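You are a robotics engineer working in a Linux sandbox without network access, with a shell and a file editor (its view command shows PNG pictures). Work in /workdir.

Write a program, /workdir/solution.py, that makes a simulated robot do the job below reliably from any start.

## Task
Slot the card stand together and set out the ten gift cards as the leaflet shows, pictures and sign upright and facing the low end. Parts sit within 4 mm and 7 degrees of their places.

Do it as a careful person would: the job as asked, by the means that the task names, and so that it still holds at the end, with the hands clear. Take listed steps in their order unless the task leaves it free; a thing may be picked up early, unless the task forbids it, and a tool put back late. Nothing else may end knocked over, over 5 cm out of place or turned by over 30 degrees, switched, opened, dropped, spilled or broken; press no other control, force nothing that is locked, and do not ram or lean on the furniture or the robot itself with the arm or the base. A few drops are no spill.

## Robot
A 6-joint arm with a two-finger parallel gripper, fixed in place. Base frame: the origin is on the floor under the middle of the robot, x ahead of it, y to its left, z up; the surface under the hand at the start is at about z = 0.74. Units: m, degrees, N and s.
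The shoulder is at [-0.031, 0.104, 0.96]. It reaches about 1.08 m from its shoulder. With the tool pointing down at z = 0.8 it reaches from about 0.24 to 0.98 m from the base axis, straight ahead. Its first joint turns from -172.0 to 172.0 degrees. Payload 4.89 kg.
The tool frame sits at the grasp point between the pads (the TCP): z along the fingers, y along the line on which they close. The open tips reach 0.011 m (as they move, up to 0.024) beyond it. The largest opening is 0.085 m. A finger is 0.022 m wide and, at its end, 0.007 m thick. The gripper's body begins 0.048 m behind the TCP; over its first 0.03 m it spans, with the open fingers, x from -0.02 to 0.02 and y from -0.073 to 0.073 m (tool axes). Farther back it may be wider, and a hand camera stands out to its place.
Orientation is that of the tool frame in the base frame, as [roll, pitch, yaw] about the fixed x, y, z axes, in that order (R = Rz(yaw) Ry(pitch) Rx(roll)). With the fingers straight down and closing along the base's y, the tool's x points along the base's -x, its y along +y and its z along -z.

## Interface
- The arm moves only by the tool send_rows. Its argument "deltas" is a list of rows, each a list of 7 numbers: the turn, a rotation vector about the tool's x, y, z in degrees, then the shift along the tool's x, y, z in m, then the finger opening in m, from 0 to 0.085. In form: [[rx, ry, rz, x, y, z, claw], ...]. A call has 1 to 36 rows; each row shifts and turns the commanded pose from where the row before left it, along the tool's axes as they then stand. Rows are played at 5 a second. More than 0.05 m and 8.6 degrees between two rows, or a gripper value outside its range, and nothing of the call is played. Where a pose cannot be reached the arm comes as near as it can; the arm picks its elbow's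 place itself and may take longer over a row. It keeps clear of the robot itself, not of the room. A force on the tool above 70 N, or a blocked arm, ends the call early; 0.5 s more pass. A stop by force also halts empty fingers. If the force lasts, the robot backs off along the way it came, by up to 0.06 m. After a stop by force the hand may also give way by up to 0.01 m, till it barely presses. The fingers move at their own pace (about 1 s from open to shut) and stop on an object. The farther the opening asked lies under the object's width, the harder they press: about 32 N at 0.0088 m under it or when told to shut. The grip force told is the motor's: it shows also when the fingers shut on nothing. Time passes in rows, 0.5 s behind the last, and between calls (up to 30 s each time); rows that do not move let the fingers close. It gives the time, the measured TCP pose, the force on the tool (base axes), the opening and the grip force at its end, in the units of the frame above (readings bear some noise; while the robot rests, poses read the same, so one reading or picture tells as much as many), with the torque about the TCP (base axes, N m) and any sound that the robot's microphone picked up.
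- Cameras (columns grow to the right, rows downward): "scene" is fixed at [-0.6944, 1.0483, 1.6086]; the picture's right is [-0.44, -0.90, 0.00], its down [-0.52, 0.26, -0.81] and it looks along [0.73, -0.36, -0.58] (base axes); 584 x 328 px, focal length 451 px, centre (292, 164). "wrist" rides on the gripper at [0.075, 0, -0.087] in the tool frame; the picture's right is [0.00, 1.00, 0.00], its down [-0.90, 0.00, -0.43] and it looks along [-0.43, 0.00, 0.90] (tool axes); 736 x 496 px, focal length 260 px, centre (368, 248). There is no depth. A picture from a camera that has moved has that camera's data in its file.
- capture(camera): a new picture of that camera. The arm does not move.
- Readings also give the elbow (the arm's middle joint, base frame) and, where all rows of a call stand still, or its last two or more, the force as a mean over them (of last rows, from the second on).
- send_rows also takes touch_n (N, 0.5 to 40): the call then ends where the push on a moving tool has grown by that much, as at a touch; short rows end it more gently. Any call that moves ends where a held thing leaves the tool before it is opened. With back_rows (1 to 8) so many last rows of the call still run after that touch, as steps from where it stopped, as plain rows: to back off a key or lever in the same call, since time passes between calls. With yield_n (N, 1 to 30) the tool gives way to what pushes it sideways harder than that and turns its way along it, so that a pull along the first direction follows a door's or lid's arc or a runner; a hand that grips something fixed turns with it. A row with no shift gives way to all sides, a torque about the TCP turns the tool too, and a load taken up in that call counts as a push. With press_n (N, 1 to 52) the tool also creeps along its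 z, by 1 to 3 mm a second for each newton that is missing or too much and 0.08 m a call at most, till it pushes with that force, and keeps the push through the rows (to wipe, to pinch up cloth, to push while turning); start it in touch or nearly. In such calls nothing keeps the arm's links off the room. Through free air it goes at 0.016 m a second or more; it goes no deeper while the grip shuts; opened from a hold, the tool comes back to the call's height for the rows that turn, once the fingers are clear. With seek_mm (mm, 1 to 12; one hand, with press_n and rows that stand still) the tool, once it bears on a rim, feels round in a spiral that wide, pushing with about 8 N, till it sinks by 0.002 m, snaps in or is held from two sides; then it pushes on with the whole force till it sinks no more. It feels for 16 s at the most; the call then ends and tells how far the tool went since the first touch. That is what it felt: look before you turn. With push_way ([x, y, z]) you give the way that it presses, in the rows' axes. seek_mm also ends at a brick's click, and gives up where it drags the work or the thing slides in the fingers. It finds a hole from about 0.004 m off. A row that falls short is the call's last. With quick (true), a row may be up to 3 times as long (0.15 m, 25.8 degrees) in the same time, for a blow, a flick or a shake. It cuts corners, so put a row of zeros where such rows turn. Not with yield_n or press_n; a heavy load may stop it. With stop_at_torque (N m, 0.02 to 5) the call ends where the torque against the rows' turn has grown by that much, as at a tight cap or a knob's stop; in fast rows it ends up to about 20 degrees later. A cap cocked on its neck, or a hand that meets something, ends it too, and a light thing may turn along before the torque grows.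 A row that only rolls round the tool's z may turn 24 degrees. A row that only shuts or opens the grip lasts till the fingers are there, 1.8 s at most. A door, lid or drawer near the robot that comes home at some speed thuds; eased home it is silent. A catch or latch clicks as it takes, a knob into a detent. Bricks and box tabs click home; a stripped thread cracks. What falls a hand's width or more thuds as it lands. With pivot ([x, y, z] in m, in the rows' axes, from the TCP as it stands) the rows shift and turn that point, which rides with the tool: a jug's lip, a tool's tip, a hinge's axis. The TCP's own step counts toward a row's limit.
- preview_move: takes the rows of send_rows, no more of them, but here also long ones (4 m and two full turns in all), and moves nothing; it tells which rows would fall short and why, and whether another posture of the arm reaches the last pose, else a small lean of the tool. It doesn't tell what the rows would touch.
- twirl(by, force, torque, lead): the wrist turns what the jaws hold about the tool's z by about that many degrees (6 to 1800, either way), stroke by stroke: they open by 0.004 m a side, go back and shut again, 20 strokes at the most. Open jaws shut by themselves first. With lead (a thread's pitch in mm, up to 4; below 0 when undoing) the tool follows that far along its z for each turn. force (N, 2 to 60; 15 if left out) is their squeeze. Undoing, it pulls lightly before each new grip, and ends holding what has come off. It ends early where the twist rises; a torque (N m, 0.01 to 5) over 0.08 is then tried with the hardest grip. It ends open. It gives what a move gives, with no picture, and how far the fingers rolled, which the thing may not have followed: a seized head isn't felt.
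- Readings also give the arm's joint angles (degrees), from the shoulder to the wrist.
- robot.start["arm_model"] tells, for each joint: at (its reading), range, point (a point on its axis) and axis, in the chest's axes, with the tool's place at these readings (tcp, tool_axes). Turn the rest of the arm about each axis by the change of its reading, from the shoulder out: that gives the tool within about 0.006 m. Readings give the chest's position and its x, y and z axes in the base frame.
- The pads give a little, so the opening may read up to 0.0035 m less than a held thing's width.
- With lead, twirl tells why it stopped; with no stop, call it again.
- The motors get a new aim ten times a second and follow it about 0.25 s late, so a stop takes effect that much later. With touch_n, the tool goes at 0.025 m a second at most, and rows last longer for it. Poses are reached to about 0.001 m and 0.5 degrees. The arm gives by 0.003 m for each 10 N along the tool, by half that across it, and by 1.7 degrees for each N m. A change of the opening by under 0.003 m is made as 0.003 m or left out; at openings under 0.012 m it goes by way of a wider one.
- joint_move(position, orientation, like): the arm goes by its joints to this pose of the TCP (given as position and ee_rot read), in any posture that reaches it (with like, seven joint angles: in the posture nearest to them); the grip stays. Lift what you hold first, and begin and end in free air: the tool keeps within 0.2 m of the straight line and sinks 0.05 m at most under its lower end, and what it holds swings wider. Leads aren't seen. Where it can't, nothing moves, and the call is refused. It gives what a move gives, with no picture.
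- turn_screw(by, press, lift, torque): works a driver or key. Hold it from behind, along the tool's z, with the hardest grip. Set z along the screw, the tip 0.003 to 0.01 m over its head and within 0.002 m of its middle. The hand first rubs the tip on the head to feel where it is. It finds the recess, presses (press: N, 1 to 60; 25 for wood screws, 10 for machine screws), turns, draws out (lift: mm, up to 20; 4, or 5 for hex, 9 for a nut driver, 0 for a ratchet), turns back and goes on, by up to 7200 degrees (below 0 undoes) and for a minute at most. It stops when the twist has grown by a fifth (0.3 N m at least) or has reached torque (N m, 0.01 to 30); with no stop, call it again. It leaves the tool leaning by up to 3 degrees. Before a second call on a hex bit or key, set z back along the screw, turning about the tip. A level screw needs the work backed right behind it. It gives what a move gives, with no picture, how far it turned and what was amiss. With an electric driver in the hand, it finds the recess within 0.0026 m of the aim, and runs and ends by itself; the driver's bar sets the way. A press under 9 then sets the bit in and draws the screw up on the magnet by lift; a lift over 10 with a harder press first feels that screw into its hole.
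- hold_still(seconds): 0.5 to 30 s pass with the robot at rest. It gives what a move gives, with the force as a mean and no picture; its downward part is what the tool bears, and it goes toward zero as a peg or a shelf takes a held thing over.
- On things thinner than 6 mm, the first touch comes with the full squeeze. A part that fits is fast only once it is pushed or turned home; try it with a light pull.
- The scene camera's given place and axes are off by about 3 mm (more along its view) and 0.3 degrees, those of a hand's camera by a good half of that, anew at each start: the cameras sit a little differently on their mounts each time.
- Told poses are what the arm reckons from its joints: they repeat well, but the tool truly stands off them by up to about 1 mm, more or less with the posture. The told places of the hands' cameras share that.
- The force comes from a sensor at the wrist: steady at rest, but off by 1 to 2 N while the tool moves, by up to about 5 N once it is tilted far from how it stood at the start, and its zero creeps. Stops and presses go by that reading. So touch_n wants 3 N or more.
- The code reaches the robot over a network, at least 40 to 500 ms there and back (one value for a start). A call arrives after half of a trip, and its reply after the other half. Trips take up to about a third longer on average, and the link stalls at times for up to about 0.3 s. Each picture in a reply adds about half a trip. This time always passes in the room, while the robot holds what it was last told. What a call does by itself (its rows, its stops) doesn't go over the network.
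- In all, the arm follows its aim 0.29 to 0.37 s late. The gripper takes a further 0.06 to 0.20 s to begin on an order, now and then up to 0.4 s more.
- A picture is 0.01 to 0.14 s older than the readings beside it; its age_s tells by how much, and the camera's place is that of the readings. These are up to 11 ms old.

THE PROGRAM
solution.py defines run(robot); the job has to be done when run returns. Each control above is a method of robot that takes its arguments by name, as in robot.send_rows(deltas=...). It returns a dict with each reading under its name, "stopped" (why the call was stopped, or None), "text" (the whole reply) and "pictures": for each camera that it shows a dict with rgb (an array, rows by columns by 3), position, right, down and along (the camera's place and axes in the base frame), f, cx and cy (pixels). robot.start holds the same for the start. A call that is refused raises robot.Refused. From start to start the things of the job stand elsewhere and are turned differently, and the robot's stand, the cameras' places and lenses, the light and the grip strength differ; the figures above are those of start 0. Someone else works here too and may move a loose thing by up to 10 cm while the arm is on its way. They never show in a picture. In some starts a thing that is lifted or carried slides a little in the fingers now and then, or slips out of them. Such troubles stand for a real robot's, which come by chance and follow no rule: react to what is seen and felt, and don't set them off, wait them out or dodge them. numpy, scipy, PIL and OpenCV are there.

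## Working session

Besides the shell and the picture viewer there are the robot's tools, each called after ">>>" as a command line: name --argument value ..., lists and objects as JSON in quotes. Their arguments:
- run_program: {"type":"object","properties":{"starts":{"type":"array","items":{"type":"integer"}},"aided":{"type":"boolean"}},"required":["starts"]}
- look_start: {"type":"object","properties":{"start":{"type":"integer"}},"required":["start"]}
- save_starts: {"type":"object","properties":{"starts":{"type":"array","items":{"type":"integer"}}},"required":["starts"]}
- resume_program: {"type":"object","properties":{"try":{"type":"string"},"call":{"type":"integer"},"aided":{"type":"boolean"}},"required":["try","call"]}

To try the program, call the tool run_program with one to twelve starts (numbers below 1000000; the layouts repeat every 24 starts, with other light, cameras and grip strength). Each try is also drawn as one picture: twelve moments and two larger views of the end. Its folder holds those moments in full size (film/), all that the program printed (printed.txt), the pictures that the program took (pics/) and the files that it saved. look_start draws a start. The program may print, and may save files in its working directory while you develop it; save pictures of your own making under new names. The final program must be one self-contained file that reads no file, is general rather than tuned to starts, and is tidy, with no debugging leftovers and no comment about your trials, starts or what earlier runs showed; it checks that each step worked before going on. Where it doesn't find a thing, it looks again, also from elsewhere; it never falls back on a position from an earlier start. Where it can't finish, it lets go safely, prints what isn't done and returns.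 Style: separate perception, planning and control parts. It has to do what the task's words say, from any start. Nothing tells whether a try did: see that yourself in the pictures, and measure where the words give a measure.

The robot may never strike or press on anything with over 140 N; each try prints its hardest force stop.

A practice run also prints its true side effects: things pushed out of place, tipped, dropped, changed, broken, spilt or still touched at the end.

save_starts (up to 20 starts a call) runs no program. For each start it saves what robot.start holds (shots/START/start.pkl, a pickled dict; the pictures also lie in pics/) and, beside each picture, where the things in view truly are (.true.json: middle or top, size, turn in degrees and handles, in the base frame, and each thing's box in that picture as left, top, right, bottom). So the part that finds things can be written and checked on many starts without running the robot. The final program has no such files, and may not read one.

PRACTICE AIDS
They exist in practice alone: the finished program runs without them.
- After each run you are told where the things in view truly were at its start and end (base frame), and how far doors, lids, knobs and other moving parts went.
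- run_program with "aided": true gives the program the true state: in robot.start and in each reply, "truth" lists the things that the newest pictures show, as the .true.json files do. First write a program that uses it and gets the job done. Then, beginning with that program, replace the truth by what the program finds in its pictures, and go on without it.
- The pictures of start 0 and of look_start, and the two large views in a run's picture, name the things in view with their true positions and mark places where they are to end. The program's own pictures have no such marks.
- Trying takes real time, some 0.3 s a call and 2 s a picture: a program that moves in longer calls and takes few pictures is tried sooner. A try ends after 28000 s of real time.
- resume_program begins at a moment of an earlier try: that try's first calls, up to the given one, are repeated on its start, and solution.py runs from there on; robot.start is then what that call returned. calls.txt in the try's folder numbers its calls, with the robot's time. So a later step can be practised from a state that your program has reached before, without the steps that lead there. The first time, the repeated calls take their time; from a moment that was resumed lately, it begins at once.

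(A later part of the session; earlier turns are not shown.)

```bash
cd /workdir && wc -l src/*.py dev/hooks.py && cat src/m6_job.py
```

```text
  106 src/m1_geometry.py
  172 src/m2_kit.py
  330 src/m3_perception.py
  273 src/m4_planning.py
   85 src/m5_control.py
  247 src/m6_job.py
   71 dev/hooks.py
 1284 total
# ======================================================================================
# The job
# ======================================================================================

class Builder:
    """Takes the parts one by one to their seats, looking before and after each step."""

    def __init__(self, robot):
        self.arm = Arm(robot)
        self.first_views = [View(robot.start["pictures"]["scene"]), self.arm.view_of(robot.start["pictures"]["wrist"])]
        self.kit, self.board, self.parts = None, None, []
        self.held, self.grip = None, None       # the part in the hand, and its pose in the tool's frame

    def solids(self, *without):
        known = [part for part in (self.board, *self.parts) if part.pose is not None and part not in without]
        return [(self.kit, TRAY.boxes), *(part.solid() for part in known)]

    def travel(self, goal):
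        points = hand_points(self.arm.claw)
        if self.held:
            points = np.concatenate([points, skin([(self.grip, self.held.shape.boxes)], 7.0)])
        skyline = Skyline(self.kit, self.solids(self.held))
        self.arm.sweep(route(self.arm.kinematics, skyline, self.arm.aim, goal, points), goal)

    def look_from(self, *place):
        self.travel(hand_pose(self.kit, *place))
        return self.arm.look()

    def fit(self, part, views, spread, **options):
        return fit_shape(views, part.shape, part.pose, spread, self.solids(part), **options)

    # ---------------------------------------------------------------------------- taking stock

    def find_kit(self):
        self.kit, score = find_tray(self.first_views)
        self.board = Part("base", BOARD, self.kit)
        self.arm.claw = 85.0
        self.arm.move(hand_pose(self.kit, 0, -30, 260))
        views = [self.arm.look()]
        self.kit = self.board.pose = find_board(views[0], self.kit).pose
        for place in ((-30, 0, 150, 0, 0), (0, -10, 130, -90, 15), (0, 20, 160, -90, -12), (30, 0, 150, 180, 0)):
            self.arm.move(hand_pose(self.kit, *place))
            views.append(self.arm.look())
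        sides = [(self.kit @ holder, SIDE.boxes) for holder in SIDE_HOLDERS]
        fit, self.arm.mount_error = calibrate(views, self.kit, sides)
        self.kit = self.board.pose = fit.pose

    def list_parts(self):
        """The parts in the leaflet's order, each with its seat."""
        sides = [Side(f"{name} side", SIDE, self.kit @ holder, [self.board], shift(x, SIDE_Y) @ turn(Z, 90))
                 for name, holder, x in zip(("left", "right"), SIDE_HOLDERS, (-SIDE_X, SIDE_X))]
        rails, cards = [], []
        for (name, colours), (middle, height) in zip(LEAFLET, STEPS[::-1]):
            rails.append(Rail(name, RAILS[name], None, [self.board, *sides], (middle, 0, height)))
            cards += [Card(f"{colour} card", CARD, None, [rails[-1]], shift(x, 0, -SLOT_DEPTH))
                      for colour, x in zip(colours, slot_places(len(colours)))]
        toppers = [Topper(f"{name} butterfly", TOPPER, self.kit @ holder, [rails[0]], shift(x, 0, -SOCKET_DEPTH))
                   for name, holder, x in zip(("left", "right"), TOPPER_HOLDERS, (-SOCKET_X, SOCKET_X))]
        sign = Sign("sign", SIGN, self.kit @ SIGN_HOLDER, [self.board], shift(0, SIGN_Y, -SIGN_DEPTH))
        self.parts = [*sides, *rails, *cards, *toppers, sign]

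    def survey_cards(self):
        view = self.look_from(-285, -200, 200, -90, -15)
        poses = [self.kit @ holder for holder in CARD_HOLDERS]
        for i, pose in enumerate(poses):
            solids = self.solids() + [(other, CARD.boxes) for other in poses if other is not pose]
            leaning = search_shape(view, CARD, pose, grid_of_moves(rx=(5, 1)), solids)
            poses[i] = fit_shape([view], CARD, pose, Card.play, solids, start=leaning, reaches=(3, 2, 2)).pose
        names, mismatch = name_cards(view, poses, self.solids())
        note('cards', names, mismatch)
        for name, pose in zip(names, poses):
            next(part for part in self.parts if part.name == f"{name} card").pose = pose

    def survey_rails(self):
        loose = [part for part in self.parts if isinstance(part, Rail) and not part.done]
        for part in loose:
            part.pose = None
        for place in ((250, -30, 190), (60, -120, 200), (250, -60, 200, 0), (-60, -120, 220)):
            missing = {part.name: part for part in loose if part.pose is None}
            if not missing:
                break
            view = self.look_from(*place)
            for name, pose in find_rails(view, self.kit, missing, self.solids()).items():
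                missing[name].pose = pose

    def inspect(self, parts, *places):
        views = [self.look_from(*place) for place in places]
        for part in (self.board, *parts):
            fit = self.fit(part, views, (0.5, 0.5, 0.5, 0.05, 0.05, 0.1) if part is self.board else (1, 1, 2, 4, 1, 1))
            part.pose = fit.pose
            if part is not self.board:
                note('inspect', part.name, part.misplacement(), fit.support, part.is_seated())

    # ---------------------------------------------------------------------------- moving a part

    def locate(self, part, view, spread):
        fit = self.fit(part, [view], spread)
        if fit.support < 0.65:
            start = search_shape(view, part.shape, part.pose, grid_of_moves(rx=(12, 1), y=(1, 0.5)), self.solids(part))
            fit = max(fit, self.fit(part, [view], spread, start=start), key=lambda f: f.support)
        if fit.support < 0.5:
            raise Setback(f"the {part.name} is not where it was")
        part.pose = fit.pose

    def stopovers(self, part):
        """The empty card holders, if the part is a card."""
        cards = [card.pose[:3, 3] for card in self.parts if isinstance(card, Card)]
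        holders = [self.kit @ holder for holder in CARD_HOLDERS if isinstance(part, Card)]
        return [holder for holder in holders if np.linalg.norm(cards - holder[:3, 3], axis=1).min() > 40]

    def pick(self, part):
        arm = self.arm
        for _ in range(3):
            stopover, part.pose, grasp, arm.claw = plan_move(arm.kinematics, part, self.solids(part), self.stopovers(part))
            planned = part.pose @ grasp
            self.travel(part.pose @ shift(z=part.hover) @ grasp)
            self.locate(part, arm.look(), part.play)
            if np.linalg.norm(difference(planned, part.pose @ grasp)[:3]) < 8:
                break
        note('grasp', twist_of(grasp), arm.claw)
        if arm.push(part.pose @ shift(z=part.hover - 4) @ grasp, part.pose @ grasp, step=5, limit=6):
            arm.move(raised(arm.aim, part.hover), step=10)
            raise Setback(f"the fingers met something at the {part.name}")
        arm.grip(0)
        note('gripped', arm.opening, arm.squeeze, arm.force)
        if abs(arm.opening - part.width) > 1.5:
            raise Setback(f"the fingers did not close on the {part.name}")
        off = difference(inverse(grasp), inverse(arm.pose) @ part.pose)
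        self.held, self.grip = part, inverse(grasp) @ twist(off * (1, 0, 1, 0, 1, 0))
        arm.move(arm.aim @ self.grip @ shift(z=part.rim + 10) @ inverse(self.grip), step=5)
        self.check_grip(arm.look())
        return stopover

    def check_grip(self, view):
        """Measures anew how the held part sits between the fingers."""
        part = self.held
        part.pose = view.tool @ self.grip
        pivot = apply(inverse(self.grip), (0, 0, tip_reach(part.width) - 8))
        fit = self.fit(part, [view], (0.5, 0.4, 0.3, 0.3, 0.3, 0.3), pivot=pivot)
        part.pose, self.grip = fit.pose, inverse(view.tool) @ fit.pose
        note_truth(self, part, view)

    def carry(self, part, seat):
        self.travel(part.entering(seat, 0, 0, part.rim + 10) @ inverse(self.grip))
        view = self.arm.look()
        self.check_grip(view)
        return view

    def check_seat(self, part, view):
        before = part.bearers[0].pose
        part.bearers[0].pose = self.fit(part.bearers[0], [view], (0.7, 0.7, 0.4, 0.1, 0.1, 0.1)).pose
        for side in part.bearers[1:]:
            side.pose = part.bearers[0].pose @ inverse(before) @ side.pose
            side.pose = self.fit(side, [view], (0.2, 0.15, 0.1, 0.2, 0.03, 0.05)).pose

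    def insert(self, part, seat):
        """Lowers the held part by short steps; where it is blocked, lifts it and tries a little aside."""
        arm = self.arm

        def at(x, y, z):
            return part.entering(seat, x, y, z) @ inverse(self.grip)

        def feel(*poses):
            arm.push(*poses)
            error = difference(part.entering(seat, 0, 0, 0), arm.pose @ self.grip)
            note(f'   feel {ncall()}', error, 'aim', difference(part.entering(seat, 0, 0, 0), arm.aim @ self.grip)[:3], 'F', seat[:3, :3].T @ (arm.force - unloaded), 'T', seat[:3, :3].T @ arm.torque)
            return error[2], (arm.force - unloaded)[2] > 2.5

        level, last = part.rim, (0, 0)
        arm.move(at(0, part.hook, level + 3), step=4, rest=3)
        unloaded = arm.force.copy()
        for x, y in part.offsets:
            depth = level - 2.5 - part.hook
            way = [at(*last, level + 2), at(x, y + part.hook, level + 2), at(x, y + part.hook, depth)]
            if part.hook:
                way += [at(x, y - part.hook, depth), at(x, y, depth - 1)]
            height, pressed = feel(*way)
            while not pressed and depth > -6:
                depth -= 2.5
                height, pressed = feel(at(x, y, depth))
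            level, last = height, (x, y)
            if level < 1.2:
                break
        arm.push(at(*last, level))
        return level

    def release(self, part, seat):
        arm = self.arm
        part.pose = arm.pose @ self.grip
        arm.grip(part.width + 2 * part.release)
        self.held = None
        arm.move(arm.aim @ self.grip @ shift(z=part.hover) @ inverse(self.grip), step=8)
        view = arm.look()
        part.pose = seat
        self.locate(part, view, (1, 1, 3, 5, 2, 0.5) if isinstance(part, Rail) else part.play)
        note('released', part.name, part.misplacement(), part.is_seated())
        note_truth(self, part, view)

    def set_in(self, part):
        for _ in range(4):
            note(f'== {part.name} call {ncall()}')
            try:
                if part.pose is None:
                    self.survey_rails()
                stopover = self.pick(part)
                seat = part.seat() if stopover is None else stopover
                view = self.carry(part, seat)
                if stopover is None:
                    self.check_seat(part, view)
                    seat = part.seat()
                self.insert(part, seat)
                self.release(part, seat)
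                if part.is_seated():
                    part.done = True
                    return
            except Setback as setback:
                print(setback)
                if self.held or not isinstance(part, Rail):
                    raise
                part.pose = None
        raise Setback(f"the {part.name} does not sit")

    def build(self):
        if self.kit is None:
            self.find_kit()
            self.list_parts()
            self.survey_cards()
            self.survey_rails()
        for part in self.parts:
            if part.done:
                continue
            checkpoint(self)
            self.set_in(part)
            if part is self.parts[1]:
                self.arm.claw = 85.0
                self.inspect(self.parts[:2], (-100, 70, 140), (100, 70, 140))
        self.arm.claw = 40.0
        self.inspect(self.parts, (0, -90, 200, -90, -25))


def run(robot):
    builder = make_builder(robot)
    try:
        builder.build()
    except Setback as setback:
        print("STOP", setback)
        builder.arm.look(); builder.arm.look_from_afar()
```

```bash
cd /workdir && cat src/m1_geometry.py src/m2_kit.py
```

```text
"""Builds the gift card stand of the leaflet and fills it.

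Lengths are in mm and angles in degrees; a pose is a 4 x 4 matrix.  The kit's frame has its origin
on the middle of the base board's top, x to the right and y toward the stand's high end.
"""
import functools
import itertools

import cv2
import numpy as np
from scipy.ndimage import gaussian_filter1d, map_coordinates
from scipy.optimize import linear_sum_assignment
from scipy.spatial.transform import Rotation

# ======================================================================================
# Geometry
# ======================================================================================

X, Y, Z = np.eye(3)


def pose_of(rotation=np.eye(3), position=(0, 0, 0)):
    pose = np.eye(4)
    pose[:3, :3], pose[:3, 3] = rotation, position
    return pose


def shift(x=0.0, y=0.0, z=0.0):
    return pose_of(position=(x, y, z))


def turn(axis, angle):
    return twist(np.r_[0, 0, 0, axis * angle])


def twist(step):
    """The pose of six numbers: a shift and a rotation vector."""
    return pose_of(cv2.Rodrigues(np.radians(np.asarray(step[3:], float)))[0], step[:3])


def twist_of(pose):
    return np.r_[pose[:3, 3], Rotation.from_matrix(pose[:3, :3]).as_rotvec(degrees=True)]


def inverse(pose):
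    return pose_of(pose[:3, :3].T, -pose[:3, :3].T @ pose[:3, 3])


def apply(pose, points):
    return np.asarray(points, float) @ pose[:3, :3].T + pose[:3, 3]


def difference(reference, pose):
    """Where a pose stands in the frame of another, as a shift and a rotation vector."""
    return twist_of(inverse(reference) @ pose)


def heading(pose):
    return np.degrees(np.arctan2(pose[1, 0], pose[0, 0]))


def wrap(angle):
    return (angle + 180.0) % 360.0 - 180.0


def box(x, y, z):
    """An axis-parallel box from its three ranges, as its lowest and highest corner."""
    return np.sort(np.array([x, y, z], float), axis=1).T


def hidden(eye, points, solids):
    """Which points are behind one of the solids (pairs of a pose and its boxes), seen from eye."""
    covered = np.zeros(len(points), bool)
    for pose, boxes in solids:
        local = inverse(pose)
        origin = apply(local, eye)
        ray = (apply(local, points) - origin)[:, None, :] + 1e-9
        near, far = (boxes[:, 0] + 0.1 - origin) / ray, (boxes[:, 1] - 0.1 - origin) / ray
        enter, leave = np.minimum(near, far).max(2), np.maximum(near, far).min(2)
        covered |= ((enter < leave) & (enter < 1) & (leave > 0)).any(1)
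    return covered


def clearance(points, solids):
    """The least distance from the points to the solids near them; below zero inside one."""
    least = np.inf
    for pose, boxes in solids:
        local = apply(inverse(pose), points)
        near = (boxes[:, 0] < local.max(0) + 20).all(1) & (boxes[:, 1] > local.min(0) - 20).all(1)
        for low, high in boxes[near]:
            outside = np.maximum(low - local, local - high)
            least = min(least, (np.linalg.norm(np.maximum(outside, 0), axis=1) + np.minimum(outside.max(1), 0)).min())
    return least


def skin(solids, spacing):
    """Points all over the faces of the solids."""
    points = []
    for pose, boxes in solids:
        for low, high in boxes:
            ticks = [np.linspace(a, b, int(np.ceil((b - a) / spacing)) + 1) for a, b in zip(low, high)]
            grid = np.stack(np.meshgrid(*ticks), -1).reshape(-1, 3)
            points.append(apply(pose, grid[((grid == low) | (grid == high)).any(1)]))
    return np.concatenate(points)


# ======================================================================================
# The kit: its parts, its tray and its leaflet
# ======================================================================================

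class Shape:
    """A rigid body: boxes that fill it, and the edges by which it is recognised.

    An edge is (start, end, inward, contrast).  Inward points into the face that the edge bounds;
    contrast is 1 where that face is the brighter side, -1 where it is darker, 0 if either.
    """

    def __init__(self, boxes, edges=()):
        self.boxes, self.edges = np.array(boxes, float), list(edges)
        self.start, self.end, self.inward, self.contrast = (
            np.array([edge[i] for edge in edges], float) for i in range(4))


def outline(corners, normal, contrast):
    """The edges of a face whose corners run anticlockwise about its normal."""
    corners = np.array(corners, float)
    return [(a, b, np.cross(normal, b - a) / np.linalg.norm(b - a), contrast)
            for a, b in zip(corners, np.roll(corners, -1, axis=0))]


def rectangle(x, y, z, length, width, contrast):
    corners = [(x + i * length / 2, y + j * width / 2, z) for i, j in ((-1, -1), (1, -1), (1, 1), (-1, 1))]
    return outline(corners, Z, contrast)


def plate_edges(profile, thickness):
    """The edges of a plate that stands in the x-z plane."""
    front = [(x, -thickness / 2, z) for x, z in profile]
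    back = [(x, thickness / 2, z) for x, z in profile]
    across = [(a, b, Z, 0) for a, b in zip(front, back)]
    return outline(front, -Y, 0) + outline(back[::-1], Y, 0) + across


def plain_plate(width, thickness, height):
    profile = [(-width / 2, 0), (width / 2, 0), (width / 2, height), (-width / 2, height)]
    return Shape([box((-width / 2, width / 2), (-thickness / 2, thickness / 2), (0, height))],
                 plate_edges(profile, thickness))


PLATE = 6.0                         # thickness of the sides and the sign
SIDE_X, SIDE_Y, SIGN_Y = 100.0, 11.0, -74.0     # the board's slots
TAB_LENGTH, TAB_DEPTH = 90.0, 8.5
STEPS = ((-47.0, 18.0), (0.0, 60.0), (47.0, 102.0))     # middle and height of each step
NOTCH_WIDTH, NOTCH_DEPTH = 25.0, 6.0                    # in each step
RAIL_LENGTH, RAIL_WIDTH, RAIL_HEIGHT, RAIL_NOTCH = 286.0, 24.0, 20.0, 4.0
SLOT_PITCH, SLOT_LENGTH, SLOT_MOUTH, SLOT_DEPTH = 69.0, 66.0, 5.5, 10.0
SOCKET_X, SOCKET_WIDTH, SOCKET_DEPTH = 127.0, 8.8, 10.0
CARD_WIDTH, CARD_THICKNESS, CARD_HEIGHT = 64.0, 2.2, 89.0
SIGN_LENGTH, SIGN_HEIGHT, SIGN_DEPTH = 160.0, 34.0, 9.0
STEM = 7.8
MAT_Z, TABLE_Z = -12.0, -27.0
MAT_X, MAT_Y = (-394.0, 394.0), (-204.0, 86.0)
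SURFACE_HEIGHT = 740.0              # the table's top in the base frame, roughly


def board_shape():
    edges = rectangle(0, 0, 0, 250, 172, 1) + rectangle(0, SIGN_Y, 0, 161.3, 7.2, -1)
    for x in (-SIDE_X, SIDE_X):
        edges += rectangle(x, SIDE_Y, 0, 7.1, 91.3, -1)
    return Shape([box((-125, 125), (-86, 86), (MAT_Z, 0))], edges)


def side_shape():
    """Origin in the middle of the shoulder over the tab, x toward the high end."""
    ends, half = (-70.0, -23.3, 23.3, 70.0), PLATE / 2
    boxes = [box((-TAB_LENGTH / 2, TAB_LENGTH / 2), (-half, half), (-TAB_DEPTH, 1))]
    top = []
    for (middle, height), low, high in zip(STEPS, ends, ends[1:]):
        left, right, floor = middle - NOTCH_WIDTH / 2, middle + NOTCH_WIDTH / 2, height - NOTCH_DEPTH
        top += [(low, height), (left, height), (left, floor), (right, floor), (right, height), (high, height)]
        boxes += [box((low, ends[-1]), (-half, half), (0, floor)), box((low, left), (-half, half), (0, height)),
                  box((right, ends[-1]), (-half, half), (0, height))]
    tab = TAB_LENGTH / 2
    bottom = [(ends[0], 0), (-tab, 0), (-tab, -TAB_DEPTH), (tab, -TAB_DEPTH), (tab, 0), (ends[-1], 0)]
    return Shape(boxes, plate_edges(bottom + top[::-1], PLATE))


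def slot_places(count):
    return (np.arange(count) - (count - 1) / 2) * SLOT_PITCH


def rail_shape(slots, sockets):
    """Origin in the middle of the top face, x along the rail."""
    edges = rectangle(0, 0, 0, RAIL_LENGTH, RAIL_WIDTH, 1)
    for x in slot_places(slots):
        edges += rectangle(x, 0, 0, SLOT_LENGTH, SLOT_MOUTH, -1)
    for x in (-SOCKET_X, SOCKET_X) if sockets else ():
        edges += rectangle(x, 0, 0, SOCKET_WIDTH, SOCKET_WIDTH, -1)
    half_length, half_width = RAIL_LENGTH / 2, RAIL_WIDTH / 2
    return Shape([box((-half_length, half_length), (-half_width, half_width), (-RAIL_HEIGHT, 0))], edges)


def topper_shape():
    """Origin under the stem, the wings along x."""
    wing = [(4, 56.5), (7, 53.7), (10.5, 52.8), (14.5, 54.5), (17.2, 59), (17.4, 64), (15.7, 69), (20.3, 77.5),
            (21.7, 82.5), (20, 87), (16.5, 88.5), (10, 85.8), (5, 80.5), (1.5, 75)]
    stem = plain_plate(STEM, STEM, 64.5)
    wings = plate_edges(wing + [(-x, z) for x, z in wing[::-1]], PLATE)
    half = PLATE / 2
    boxes = [stem.boxes[0], box((-15.5, 15.5), (-half, half), (56.5, 75))]
    boxes += [box((8 * side, 19.5 * side), (-half, half), (76, 84)) for side in (-1, 1)]
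    return Shape(boxes, stem.edges + [edge for edge in wings[:-2 * len(wing)] if edge[0][0] * edge[1][0] > 0])


BOARD, SIDE, TOPPER = board_shape(), side_shape(), topper_shape()
CARD = plain_plate(CARD_WIDTH, CARD_THICKNESS, CARD_HEIGHT)
SIGN = plain_plate(SIGN_LENGTH, PLATE, SIGN_HEIGHT)
RAIL_HOLES = {"socket rail": (3, True), "four slot rail": (4, False), "three slot rail": (3, False)}
RAILS = {name: rail_shape(*holes) for name, holes in RAIL_HOLES.items()}

# The tray's holders, as the poses of the parts that stand in them.
SIDE_HOLDERS = (shift(-88, -164.5, 0), shift(88, -164.5, 0) @ turn(Z, 180))
CARD_HOLDERS = tuple(shift(x, -183 + 62 * row, -9) for x in (-235, -335) for row in range(5))
TOPPER_HOLDERS = (shift(368.6, 11, -9), shift(368.6, 72, -9))
SIGN_HOLDER = shift(370, -121.7, -9) @ turn(Z, -90)
TRAY = Shape(
    [box((MAT_X[0] - 6, MAT_X[1] + 6), (MAT_Y[0] - 6, MAT_Y[1] + 6), (TABLE_Z, MAT_Z)),
     box((-135, 135), (-20, 20), (MAT_Z, -2)), box((-20, 20), (-96, 96), (MAT_Z, -2)),
     box((358, 382), (-210, -32), (MAT_Z, 0))]
    + [box((x - 54, x + 54), (-177, -152), (MAT_Z, 0)) for x in (-88, 88)]
    + [box((-378, -193), (y - 10, y + 10), (MAT_Z, 0)) for y in range(-183, 66, 62)]
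    + [box((356, 381), (y - 12.5, y + 12.5), (MAT_Z, 4)) for y in (11, 72)]
    + [box((-260, 260), (y, y + 50), (TABLE_Z, y - 120)) for y in range(140, 400, 50)])

# The leaflet's steps 3 to 8: the rails from the top step down, and their cards from left to right.
LEAFLET = (("socket rail", ("red", "black", "white")),
           ("four slot rail", ("blue", "purple", "orange", "teal")),
           ("three slot rail", ("pink", "green", "yellow")))
COLOURS = {"red": (0.63, 0.25, 0.23), "black": (0.19, 0.19, 0.19), "white": (0.72, 0.72, 0.71),
           "blue": (0.38, 0.51, 0.69), "purple": (0.49, 0.38, 0.61), "orange": (0.76, 0.48, 0.25),
           "teal": (0.27, 0.60, 0.60), "pink": (0.77, 0.57, 0.62), "green": (0.42, 0.53, 0.38),
           "yellow": (0.81, 0.71, 0.31)}


# ======================================================================================
# The gripper
# ======================================================================================

FINGERS_DOWN = turn(X, 180)


def tip_reach(opening):
    """How far the finger tips stand beyond the TCP."""
    return np.sqrt(57.5 ** 2 - (opening / 2 - 5.5) ** 2) - 33.3


def link(start, end, half_width, radius):
    """A bar of the finger linkage between two joints (y, z)."""
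    run = np.subtract(end, start)
    pose = shift(0, *start) @ turn(X, np.degrees(np.arctan2(run[1], run[0])))
    return pose, box((-half_width, half_width), (-radius, np.linalg.norm(run) + radius), (-radius, radius))[None]


def gripper_solids(tool, opening):
    face, tip = opening / 2, tip_reach(opening)
    swing = np.arcsin((face - 5.5) / 57.5)
    elbow = (30.6 + 31.7 * np.cos(0.58 - swing), -83.5 + 31.7 * np.sin(0.58 - swing))
    finger = [(np.eye(4), np.array([box((-11, 11), (face, face + 7.5), (tip - 38, tip)),
                                    box((-8, 8), (face, face + 14), (tip - 48, tip - 6))])),
              link((face + 7.5, tip - 44), (13, -77), 19.5, 6.5),
              link((face + 25.5, tip - 51), elbow, 14, 5.5), link(elbow, (30, -83), 8, 8)]
    solids = [(tool @ turn(Z, angle) @ pose, boxes) for angle in (0, 180) for pose, boxes in finger]
    return solids + [(tool, np.array([box((-20, 20), (-24, 24), (-70, -48)), box((-38, 38), (-42, 42), (-240, -66))]))]


CAMERA_HOUSING = box((38, 100), (-22, 22), (-125, -75))[None]
```

```bash
cd /workdir && cat src/m3_perception.py
```

```text
# ======================================================================================
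# Perception: cameras and the fitting of shapes to pictures
# ======================================================================================

LINEAR_LIGHT = (np.arange(256, dtype=np.float32) / 255) ** 2.2


def white_of(rgb):
    """The colour of white in a picture: that of its bright, nearly grey parts."""
    colours = rgb[::3, ::3].reshape(-1, 3).astype(np.float32) + 1
    greyish = colours[(colours.min(1) > 0.78 * colours.max(1)) & (colours.min(1) > 70)]
    if len(greyish) < 200:
        return np.full(3, np.percentile(colours, 90))
    return np.median(greyish[greyish.sum(1) >= np.percentile(greyish.sum(1), 40)], axis=0)


class View:
    """A picture with its camera's pose; for the hand's camera also the tool's pose and opening."""

    def __init__(self, picture, tool=None, opening=None):
        self.rgb = np.ascontiguousarray(picture["rgb"][..., :3], np.uint8)
        axes = np.stack([picture["right"], picture["down"], picture["along"]], axis=1)
        self.camera = pose_of(Rotation.from_matrix(axes).as_matrix(), np.array(picture["position"]) * 1000)
        self.focal, self.centre = picture["f"], np.array([picture["cx"], picture["cy"]]) - 0.5
        self.tool, self.opening, self.white = tool, opening, white_of(self.rgb)

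    def project(self, points, camera=None):
        """The pixels and depths of points of the base frame."""
        local = apply(inverse(self.camera if camera is None else camera), points)
        depth = local[..., 2]
        return self.focal * local[..., :2] / np.maximum(depth, 1.0)[..., None] + self.centre, depth

    def shows(self, points, solids=(), margin=6):
        """Which points lie in the picture, with neither the gripper nor the solids in front."""
        pixels, depth = self.project(points)
        seen = (depth > 20) & (pixels > margin).all(-1) & (pixels < 2 * self.centre - margin).all(-1)
        solids = list(solids)
        if self.tool is not None:
            padding = np.array([[-1.5], [1.5]])
            solids += [(pose, boxes + padding) for pose, boxes in gripper_solids(self.tool, self.opening)]
        seen[seen] = ~hidden(self.camera[:3, 3], points[seen], solids)
        return seen

    def colours(self, pixels):
        """The picture between its pixels, in linear light."""
        light = LINEAR_LIGHT[self.rgb]
        where = [pixels[..., 1], pixels[..., 0]]
        return np.stack([map_coordinates(light[..., c], where, order=1, mode="nearest") for c in range(3)], -1)

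    def shades(self, points):
        """The colours seen at points of the base frame, with white as 1."""
        return self.colours(self.project(points)[0]) ** (1 / 2.2) * 255 / self.white

    def plan(self, frame, x_range, y_range, cell):
        """The picture redrawn on the x-y plane of a frame, and which of its cells are in sight."""
        x, y = np.meshgrid(np.arange(*x_range, cell), np.arange(*y_range, cell))
        points = apply(frame, np.stack([x, y, np.zeros_like(x)], -1))
        pixels = self.project(points)[0].astype(np.float32)
        image = cv2.remap(self.rgb, pixels[..., 0], pixels[..., 1], cv2.INTER_LINEAR).astype(np.float32)
        coarse = points[::4, ::4]
        seen = self.shows(coarse.reshape(-1, 3), margin=2).reshape(coarse.shape[:2]).astype(np.uint8)
        seen = cv2.resize(cv2.erode(seen, np.ones((3, 3))), None, fx=4, fy=4, interpolation=cv2.INTER_NEAREST)
        return image, seen[:x.shape[0], :x.shape[1]] > 0


class EdgeMarks:
    """Points along those edges of a shape that a view should show."""

    def __init__(self, view, shape, pose, solids, spacing=6.0):
        length = np.linalg.norm(shape.end - shape.start, axis=1)
        depth = np.maximum(view.project(apply(pose, (shape.start + shape.end) / 2))[1], 80)
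        counts = np.maximum(np.round(length * view.focal / depth / spacing), 1).astype(int)
        edge = np.repeat(np.arange(len(counts)), counts)
        share = np.concatenate([(np.arange(n) + 0.5) / n for n in counts])
        run = (shape.end - shape.start)[edge] / length[edge, None]
        points = shape.start[edge] + run * (share * length[edge])[:, None]
        pixels = view.project(apply(pose, points))[0]
        along = view.project(apply(pose, points + run))[0] - pixels
        scale = np.linalg.norm(along, axis=1) + 1e-9
        across = np.stack([along[:, 1], -along[:, 0]], 1) / scale[:, None]
        inward = view.project(apply(pose, points + shape.inward[edge]))[0] - pixels
        across *= np.where((across * inward).sum(1) < 0, -1, 1)[:, None]
        keep = np.minimum(share, 1 - share) * length[edge] * scale > 1.5
        keep &= view.shows(apply(pose, points), [*solids, (pose, shape.boxes)])
        self.view, self.edge, self.points, self.pixels = view, edge[keep], points[keep], pixels[keep]
        self.across, self.contrast = across[keep], shape.contrast[edge][keep]
        self.axis = np.abs(run[keep]).argmax(1)

    def match(self, reach):
        """Finds, within reach pixels across each edge, the step in the picture that it belongs to."""
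        offsets = np.arange(-reach - 2, reach + 2.01, 0.25)
        along = self.across[:, ::-1] * (1, -1)
        probes = (self.pixels[:, None, None] + self.across[:, None, None] * offsets[:, None, None]
                  + along[:, None, None] * np.array([-1.0, 0.0, 1.0])[:, None])
        profile = self.view.colours(probes).mean(2)
        slope = gaussian_filter1d(profile, 2.5, axis=1, order=1) * 4
        steepness = np.linalg.norm(slope, axis=2)
        steepness *= self.contrast[:, None] * slope[..., 0] >= 0
        level = np.linalg.norm(gaussian_filter1d(profile, 4, axis=1), axis=2)
        strength = (steepness / (level + 0.03))[:, 1:-1]
        peak = (steepness[:, 1:-1] >= steepness[:, :-2]) & (steepness[:, 1:-1] > steepness[:, 2:])
        peak &= (np.abs(offsets[1:-1]) <= reach) & (strength > 0.05)
        merit = peak * np.sqrt(strength) * np.exp(-0.5 * (offsets[1:-1] / (0.7 * reach)) ** 2)
        best, rows = merit.argmax(1) + 1, np.arange(len(merit))
        before, at, after = (steepness[rows, best + i] for i in (-1, 0, 1))
        offset = offsets[best] + 0.125 * (before - after) / np.minimum(before - 2 * at + after, -1e-9)
        self.found = merit.any(1)
        self.target = self.pixels + self.across * np.where(self.found, offset, 0)[:, None]
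        return self

    def misfit(self, pose, camera=None):
        """How far, in pixels, each point of the shape at this pose is from its matched step."""
        pixels = self.view.project(apply(pose, self.points), camera)[0]
        return np.where(self.found, ((pixels - self.target) * self.across).sum(1), 9.0)


def robust_solve(misfit, start, spread, tolerance):
    """Gauss-Newton on pixel misfits, with a prior of the given spread around zero on each unknown."""
    values, noise = np.array(start, float), 0.5
    for _ in range(6):
        residual = misfit(values)
        jacobian = np.stack([(misfit(values + 0.01 * e) - residual) / 0.01 for e in np.eye(len(values))], 1)
        weighted = jacobian.T / (1 + (residual / tolerance) ** 2) / noise ** 2
        normal = weighted @ jacobian + np.diag(1 / spread ** 2)
        values -= np.linalg.solve(normal, weighted @ residual + values / spread ** 2)
    return values


class Fit:
    """A shape's pose as found in pictures, with the share of its edge points that bear it out."""

    def __init__(self, pose, marks):
        self.pose, self.marks = pose, marks
        agree = np.concatenate([np.abs(m.misfit(pose)) < 0.9 for m in marks])
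        self.count = len(agree)
        axis = np.concatenate([m.axis for m in marks])
        groups = [agree[axis == i] for i in range(3)]
        self.support = min((group.mean() for group in groups if len(group) >= 7), default=0.0)
        self.groups = [(int(group.sum()), len(group)) for group in groups]


def fit_shape(views, shape, guess, spread, solids=(), reaches=(5, 3, 2, 2), start=None, pivot=(0, 0, 0)):
    """Moves a shape from the guess (or from start) until its edges lie on those of the pictures.

    spread tells how far off the guess may be, along and about the shape's axes through pivot.
    """
    base, back = guess @ shift(*pivot), shift(*-np.array(pivot, float))
    values = np.zeros(6) if start is None else difference(base, start @ shift(*pivot))
    for reach in reaches:
        marks = [EdgeMarks(view, shape, base @ twist(values) @ back, solids).match(reach) for view in views]
        values = robust_solve(lambda v: np.concatenate([m.misfit(base @ twist(v) @ back) for m in marks]),
                              values, np.array(spread, float), reach / 5)
    return Fit(base @ twist(values) @ back, marks)


def search_shape(view, shape, guess, moves, solids=(), blur=1.2):
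    """Of the poses guess @ move, the one at which the shape's edges meet the most contrast."""
    marks = EdgeMarks(view, shape, guess, solids, spacing=8.0)
    if len(marks.points) < 8:
        return guess
    image = cv2.GaussianBlur(np.log(view.rgb + np.float32(25)), (0, 0), blur)
    slope_x, slope_y = (cv2.Sobel(image, cv2.CV_32F, i, 1 - i) * blur / 8 for i in (1, 0))
    scores = []
    for move in moves:
        pixels = view.project(apply(guess @ move, marks.points))[0]
        column, row = np.clip(np.round(pixels), 0, 2 * view.centre - 1).astype(int).T
        slope = slope_x[row, column] * marks.across[:, :1] + slope_y[row, column] * marks.across[:, 1:]
        steepness = np.linalg.norm(slope, axis=1) * (marks.contrast * slope[:, 0] >= 0)
        scores.append(np.mean(steepness / (steepness + 0.12)))
    return guess @ moves[int(np.argmax(scores))]


def grid_of_moves(pivot=(0, 0, 0), **ranges):
    """All combinations of shifts x, y, z and turns rx, ry, rz, each given as (limit, step)."""
    ticks = [np.arange(-ranges[k][0], ranges[k][0] + 1e-6, ranges[k][1]) if k in ranges else [0.0]
             for k in ("x", "y", "z", "rx", "ry", "rz")]
    there = shift(*pivot)
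    back = inverse(there)
    return [there @ twist(step) @ back for step in itertools.product(*ticks)]


def calibrate(views, board, solids):
    """The board's pose and the error of the hand camera's mount, from views at several angles."""
    told = [view.camera for view in views]
    spread = np.array([20, 20, 20, 0.02, 0.02, 5, 1.5, 1.5, 2.0, 0.2, 0.2, 0.2])
    values = np.zeros(12)
    for reach in (7, 5, 3, 2, 2):
        marks = [EdgeMarks(view, BOARD, board @ twist(values[:6]), solids).match(reach) for view in views]

        def misfit(v):
            return np.concatenate([m.misfit(board @ twist(v[:6]), camera @ twist(v[6:]))
                                   for m, camera in zip(marks, told)])

        values = robust_solve(misfit, values, spread, reach / 5)
        for view, camera in zip(views, told):
            view.camera = camera @ twist(values[6:])
    return Fit(board @ twist(values[:6]), marks), twist(values[6:])


# ======================================================================================
# Perception: finding things without a good guess
# ======================================================================================

def match_turned(image, template, anchor, angles):
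    """Correlates an image with a template at each angle: the best score and angle of each cell.

    anchor is the template's cell (column, row) that the result refers to.
    """
    radius = int(np.hypot(*np.maximum(anchor, np.subtract(template.shape[::-1], anchor)))) + 1
    best, best_angle = np.full(image.shape, -np.inf, np.float32), np.zeros(image.shape)
    for angle in angles:
        matrix = cv2.getRotationMatrix2D(tuple(map(float, anchor)), -float(angle), 1.0)
        matrix[:, 2] += radius - np.array(anchor)
        kernel = cv2.warpAffine(template, matrix, (2 * radius + 1, 2 * radius + 1))
        score = cv2.filter2D(image, -1, kernel, borderType=cv2.BORDER_CONSTANT)
        best_angle[score > best] = angle
        best = np.maximum(best, score)
    return best, best_angle


def find_tray(views):
    """The kit's frame, roughly, from the green mat with the board on it; and how well it matches."""
    cell, extent = 6.0, (-1200.0, 1200.0)
    level = shift(z=SURFACE_HEIGHT - TABLE_Z + MAT_Z)
    votes, counts = 0.0, 0.0
    for view in views:
        image, seen = view.plan(level, extent, extent, cell)
        red, green, blue = np.moveaxis(image / view.white + 0.02, -1, 0)
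        mat = (green > 1.08 * red) & (blue < 1.08 * green) & (blue > 0.95 * red) & (green > 0.2)
        votes, counts = votes + np.where(mat, 1.0, -0.2) * seen, counts + seen
    x, y = np.meshgrid(np.arange(-450, 451, cell), np.arange(-258, 145, cell))
    on_mat = (x > MAT_X[0]) & (x < MAT_X[1]) & (y > MAT_Y[0]) & (y < MAT_Y[1])
    on_board = (np.abs(x) < 125) & (np.abs(y) < 86)
    template = np.where(on_board, -2.0, np.where(on_mat, 1.0, -1.0)).astype(np.float32)
    template = (template - template.mean()) / (on_mat & ~on_board).sum()
    image = (votes / np.maximum(counts, 1)).astype(np.float32)
    score, angle = match_turned(image, template, (450 / cell, 258 / cell), np.arange(0, 360, 3))
    row, column = np.unravel_index(score.argmax(), score.shape)
    origin = shift(extent[0] + column * cell, extent[0] + row * cell, SURFACE_HEIGHT - TABLE_Z)
    return origin @ turn(Z, angle[row, column]), score.max()


def find_board(view, guess):
    coarse = search_shape(view, BOARD, guess, grid_of_moves(x=(36, 4), y=(36, 4), rz=(6, 1.5)), blur=2.5)
    return fit_shape([view], BOARD, coarse, (10, 10, 10, 0.05, 0.05, 3), reaches=(8, 5, 3, 2))



def is_wood(colours):
    """Which colours, with white as 1, are those of the pale wood's lit faces."""
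    red, green, blue = np.moveaxis(colours + 0.02, -1, 0)
    return (red > 1.25 * blue) & (red > green) & (red < 1.5 * green) & (red > 0.4)


def read_rail(view, pose, names, solids):
    """Which rail lies along the pose's x axis, and where: the best (agreement, name, pose).

    The rails are told apart by the dark slots and sockets on their middle line.
    """
    along = np.arange(-260.0, 260.1)
    points = apply(pose, [[(x, y, 0) for y in (-8.5, -1.5, 0.0, 1.5, 8.5)] for x in along])
    seen = view.shows(points.reshape(-1, 3), solids).reshape(-1, 5).all(1)
    colours = view.shades(points)
    wood, light = is_wood(colours[:, [0, 4]]).mean(1), colours.sum(-1)
    dimming = 1 - light[:, 1:4].min(1) / (light[:, [0, 4]].min(1) + 0.01)
    dark, black = np.clip((dimming - 0.03) / 0.2, 0, 1), np.clip((dimming - 0.15) / 0.3, 0, 1)
    x = np.abs(np.arange(-160.0, 160.1))
    inside, best = x < RAIL_LENGTH / 2, (0.0, None, pose)
    for name in names:
        slots, sockets = RAIL_HOLES[name]
        slot = (np.abs(x[:, None] - slot_places(slots)) < SLOT_LENGTH / 2).any(1)
        socket = sockets & (np.abs(x - SOCKET_X) < SOCKET_WIDTH / 2)
        wrong = sum(np.correlate(found * seen, expected * 1.0) for found, expected in (
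            (1 - wood, inside), (wood, ~inside), (1 - dark, slot), (1 - black, socket), (black, inside & ~slot & ~socket)))
        visible = np.correlate(seen * 1.0, np.ones_like(x))
        agreement = (1 - wrong / np.maximum(visible, 1)) * (visible > 200)
        place = agreement.argmax()
        best = max(best, (agreement[place], name, pose @ shift(place - 100.0)), key=lambda entry: entry[0])
    return best


def find_rails(view, kit, names, solids):
    """The poses of the rails that lie on the mat in a view, by name."""
    cell, x_range, y_range = 3.0, (-450.0, 600.0), (-420.0, 270.0)
    level = kit @ shift(z=MAT_Z + RAIL_HEIGHT)
    image, seen = view.plan(level, x_range, y_range, cell)
    wood = np.where(seen, is_wood(image / view.white), 0.3).astype(np.float32)
    x, y = np.meshgrid(np.arange(-156, 157, cell), np.arange(-27, 28, cell))
    inside = (np.abs(x) < RAIL_LENGTH / 2) & (np.abs(y) < RAIL_WIDTH / 2)
    template = np.where(inside, 1 / inside.sum(), -1 / (~inside).sum()).astype(np.float32)
    score, angle = match_turned(wood, template, (156 / cell, 27 / cell), np.arange(0, 180, 2))
    found, moves, shape = [], grid_of_moves(y=(9, 1), rz=(2.5, 0.5)), RAILS["three slot rail"]
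    while score.max() > 0.25 and len(found) < 8:
        row, column = np.unravel_index(score.argmax(), score.shape)
        guess = level @ shift(x_range[0] + column * cell, y_range[0] + row * cell) @ turn(Z, angle[row, column])
        run = turn(Z, angle[row, column])[:2, 0] * RAIL_LENGTH / 2 / cell
        cv2.line(score, *(np.round((column, row) + sign * run).astype(int).tolist() for sign in (-1, 1)), 0.0, 12)
        found.append(read_rail(view, search_shape(view, shape, guess, moves, solids), names, solids))
    rails = {}
    found.sort(key=lambda entry: entry[0])
    for agreement, name, pose in found:
        if agreement > 0.8:
            fit = fit_shape([view], RAILS[name], pose, (3, 2, 0.3, 0.2, 0.05, 1), solids, reaches=(3, 2, 2))
            if fit.support > 0.65:
                rails[name] = fit.pose
    return rails


def face_colours(view, pose, x_range, z_range, solids):
    """The colours, with white as 1, of what a view shows of a part of a plate's face."""
    x, z = np.meshgrid(np.linspace(*x_range, 15), np.linspace(*z_range, 15))
    points = apply(pose, np.stack([x, np.zeros_like(x), z], -1).reshape(-1, 3))
    return view.shades(points[view.shows(points, solids)])


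def name_cards(view, poses, solids):
    """The colour's name of each card that stands at one of the poses, and the worst mismatch."""
    costs = []
    for pose in poses:
        others = [(other, CARD.boxes) for other in poses if other is not pose]
        shades = face_colours(view, pose, (-26, 26), (74, 84), [*solids, *others])
        if not len(shades):
            return None, np.inf
        ratio = np.log((np.median(shades, axis=0) + 0.1) / (np.array(list(COLOURS.values())) + 0.1))
        brightness = ratio.mean(1)
        costs.append(np.hypot(np.linalg.norm(ratio - brightness[:, None], axis=1), 0.3 * brightness))
    cards, colours = linear_sum_assignment(np.square(costs))
    return [list(COLOURS)[i] for i in colours], np.array(costs)[cards, colours].max()
```

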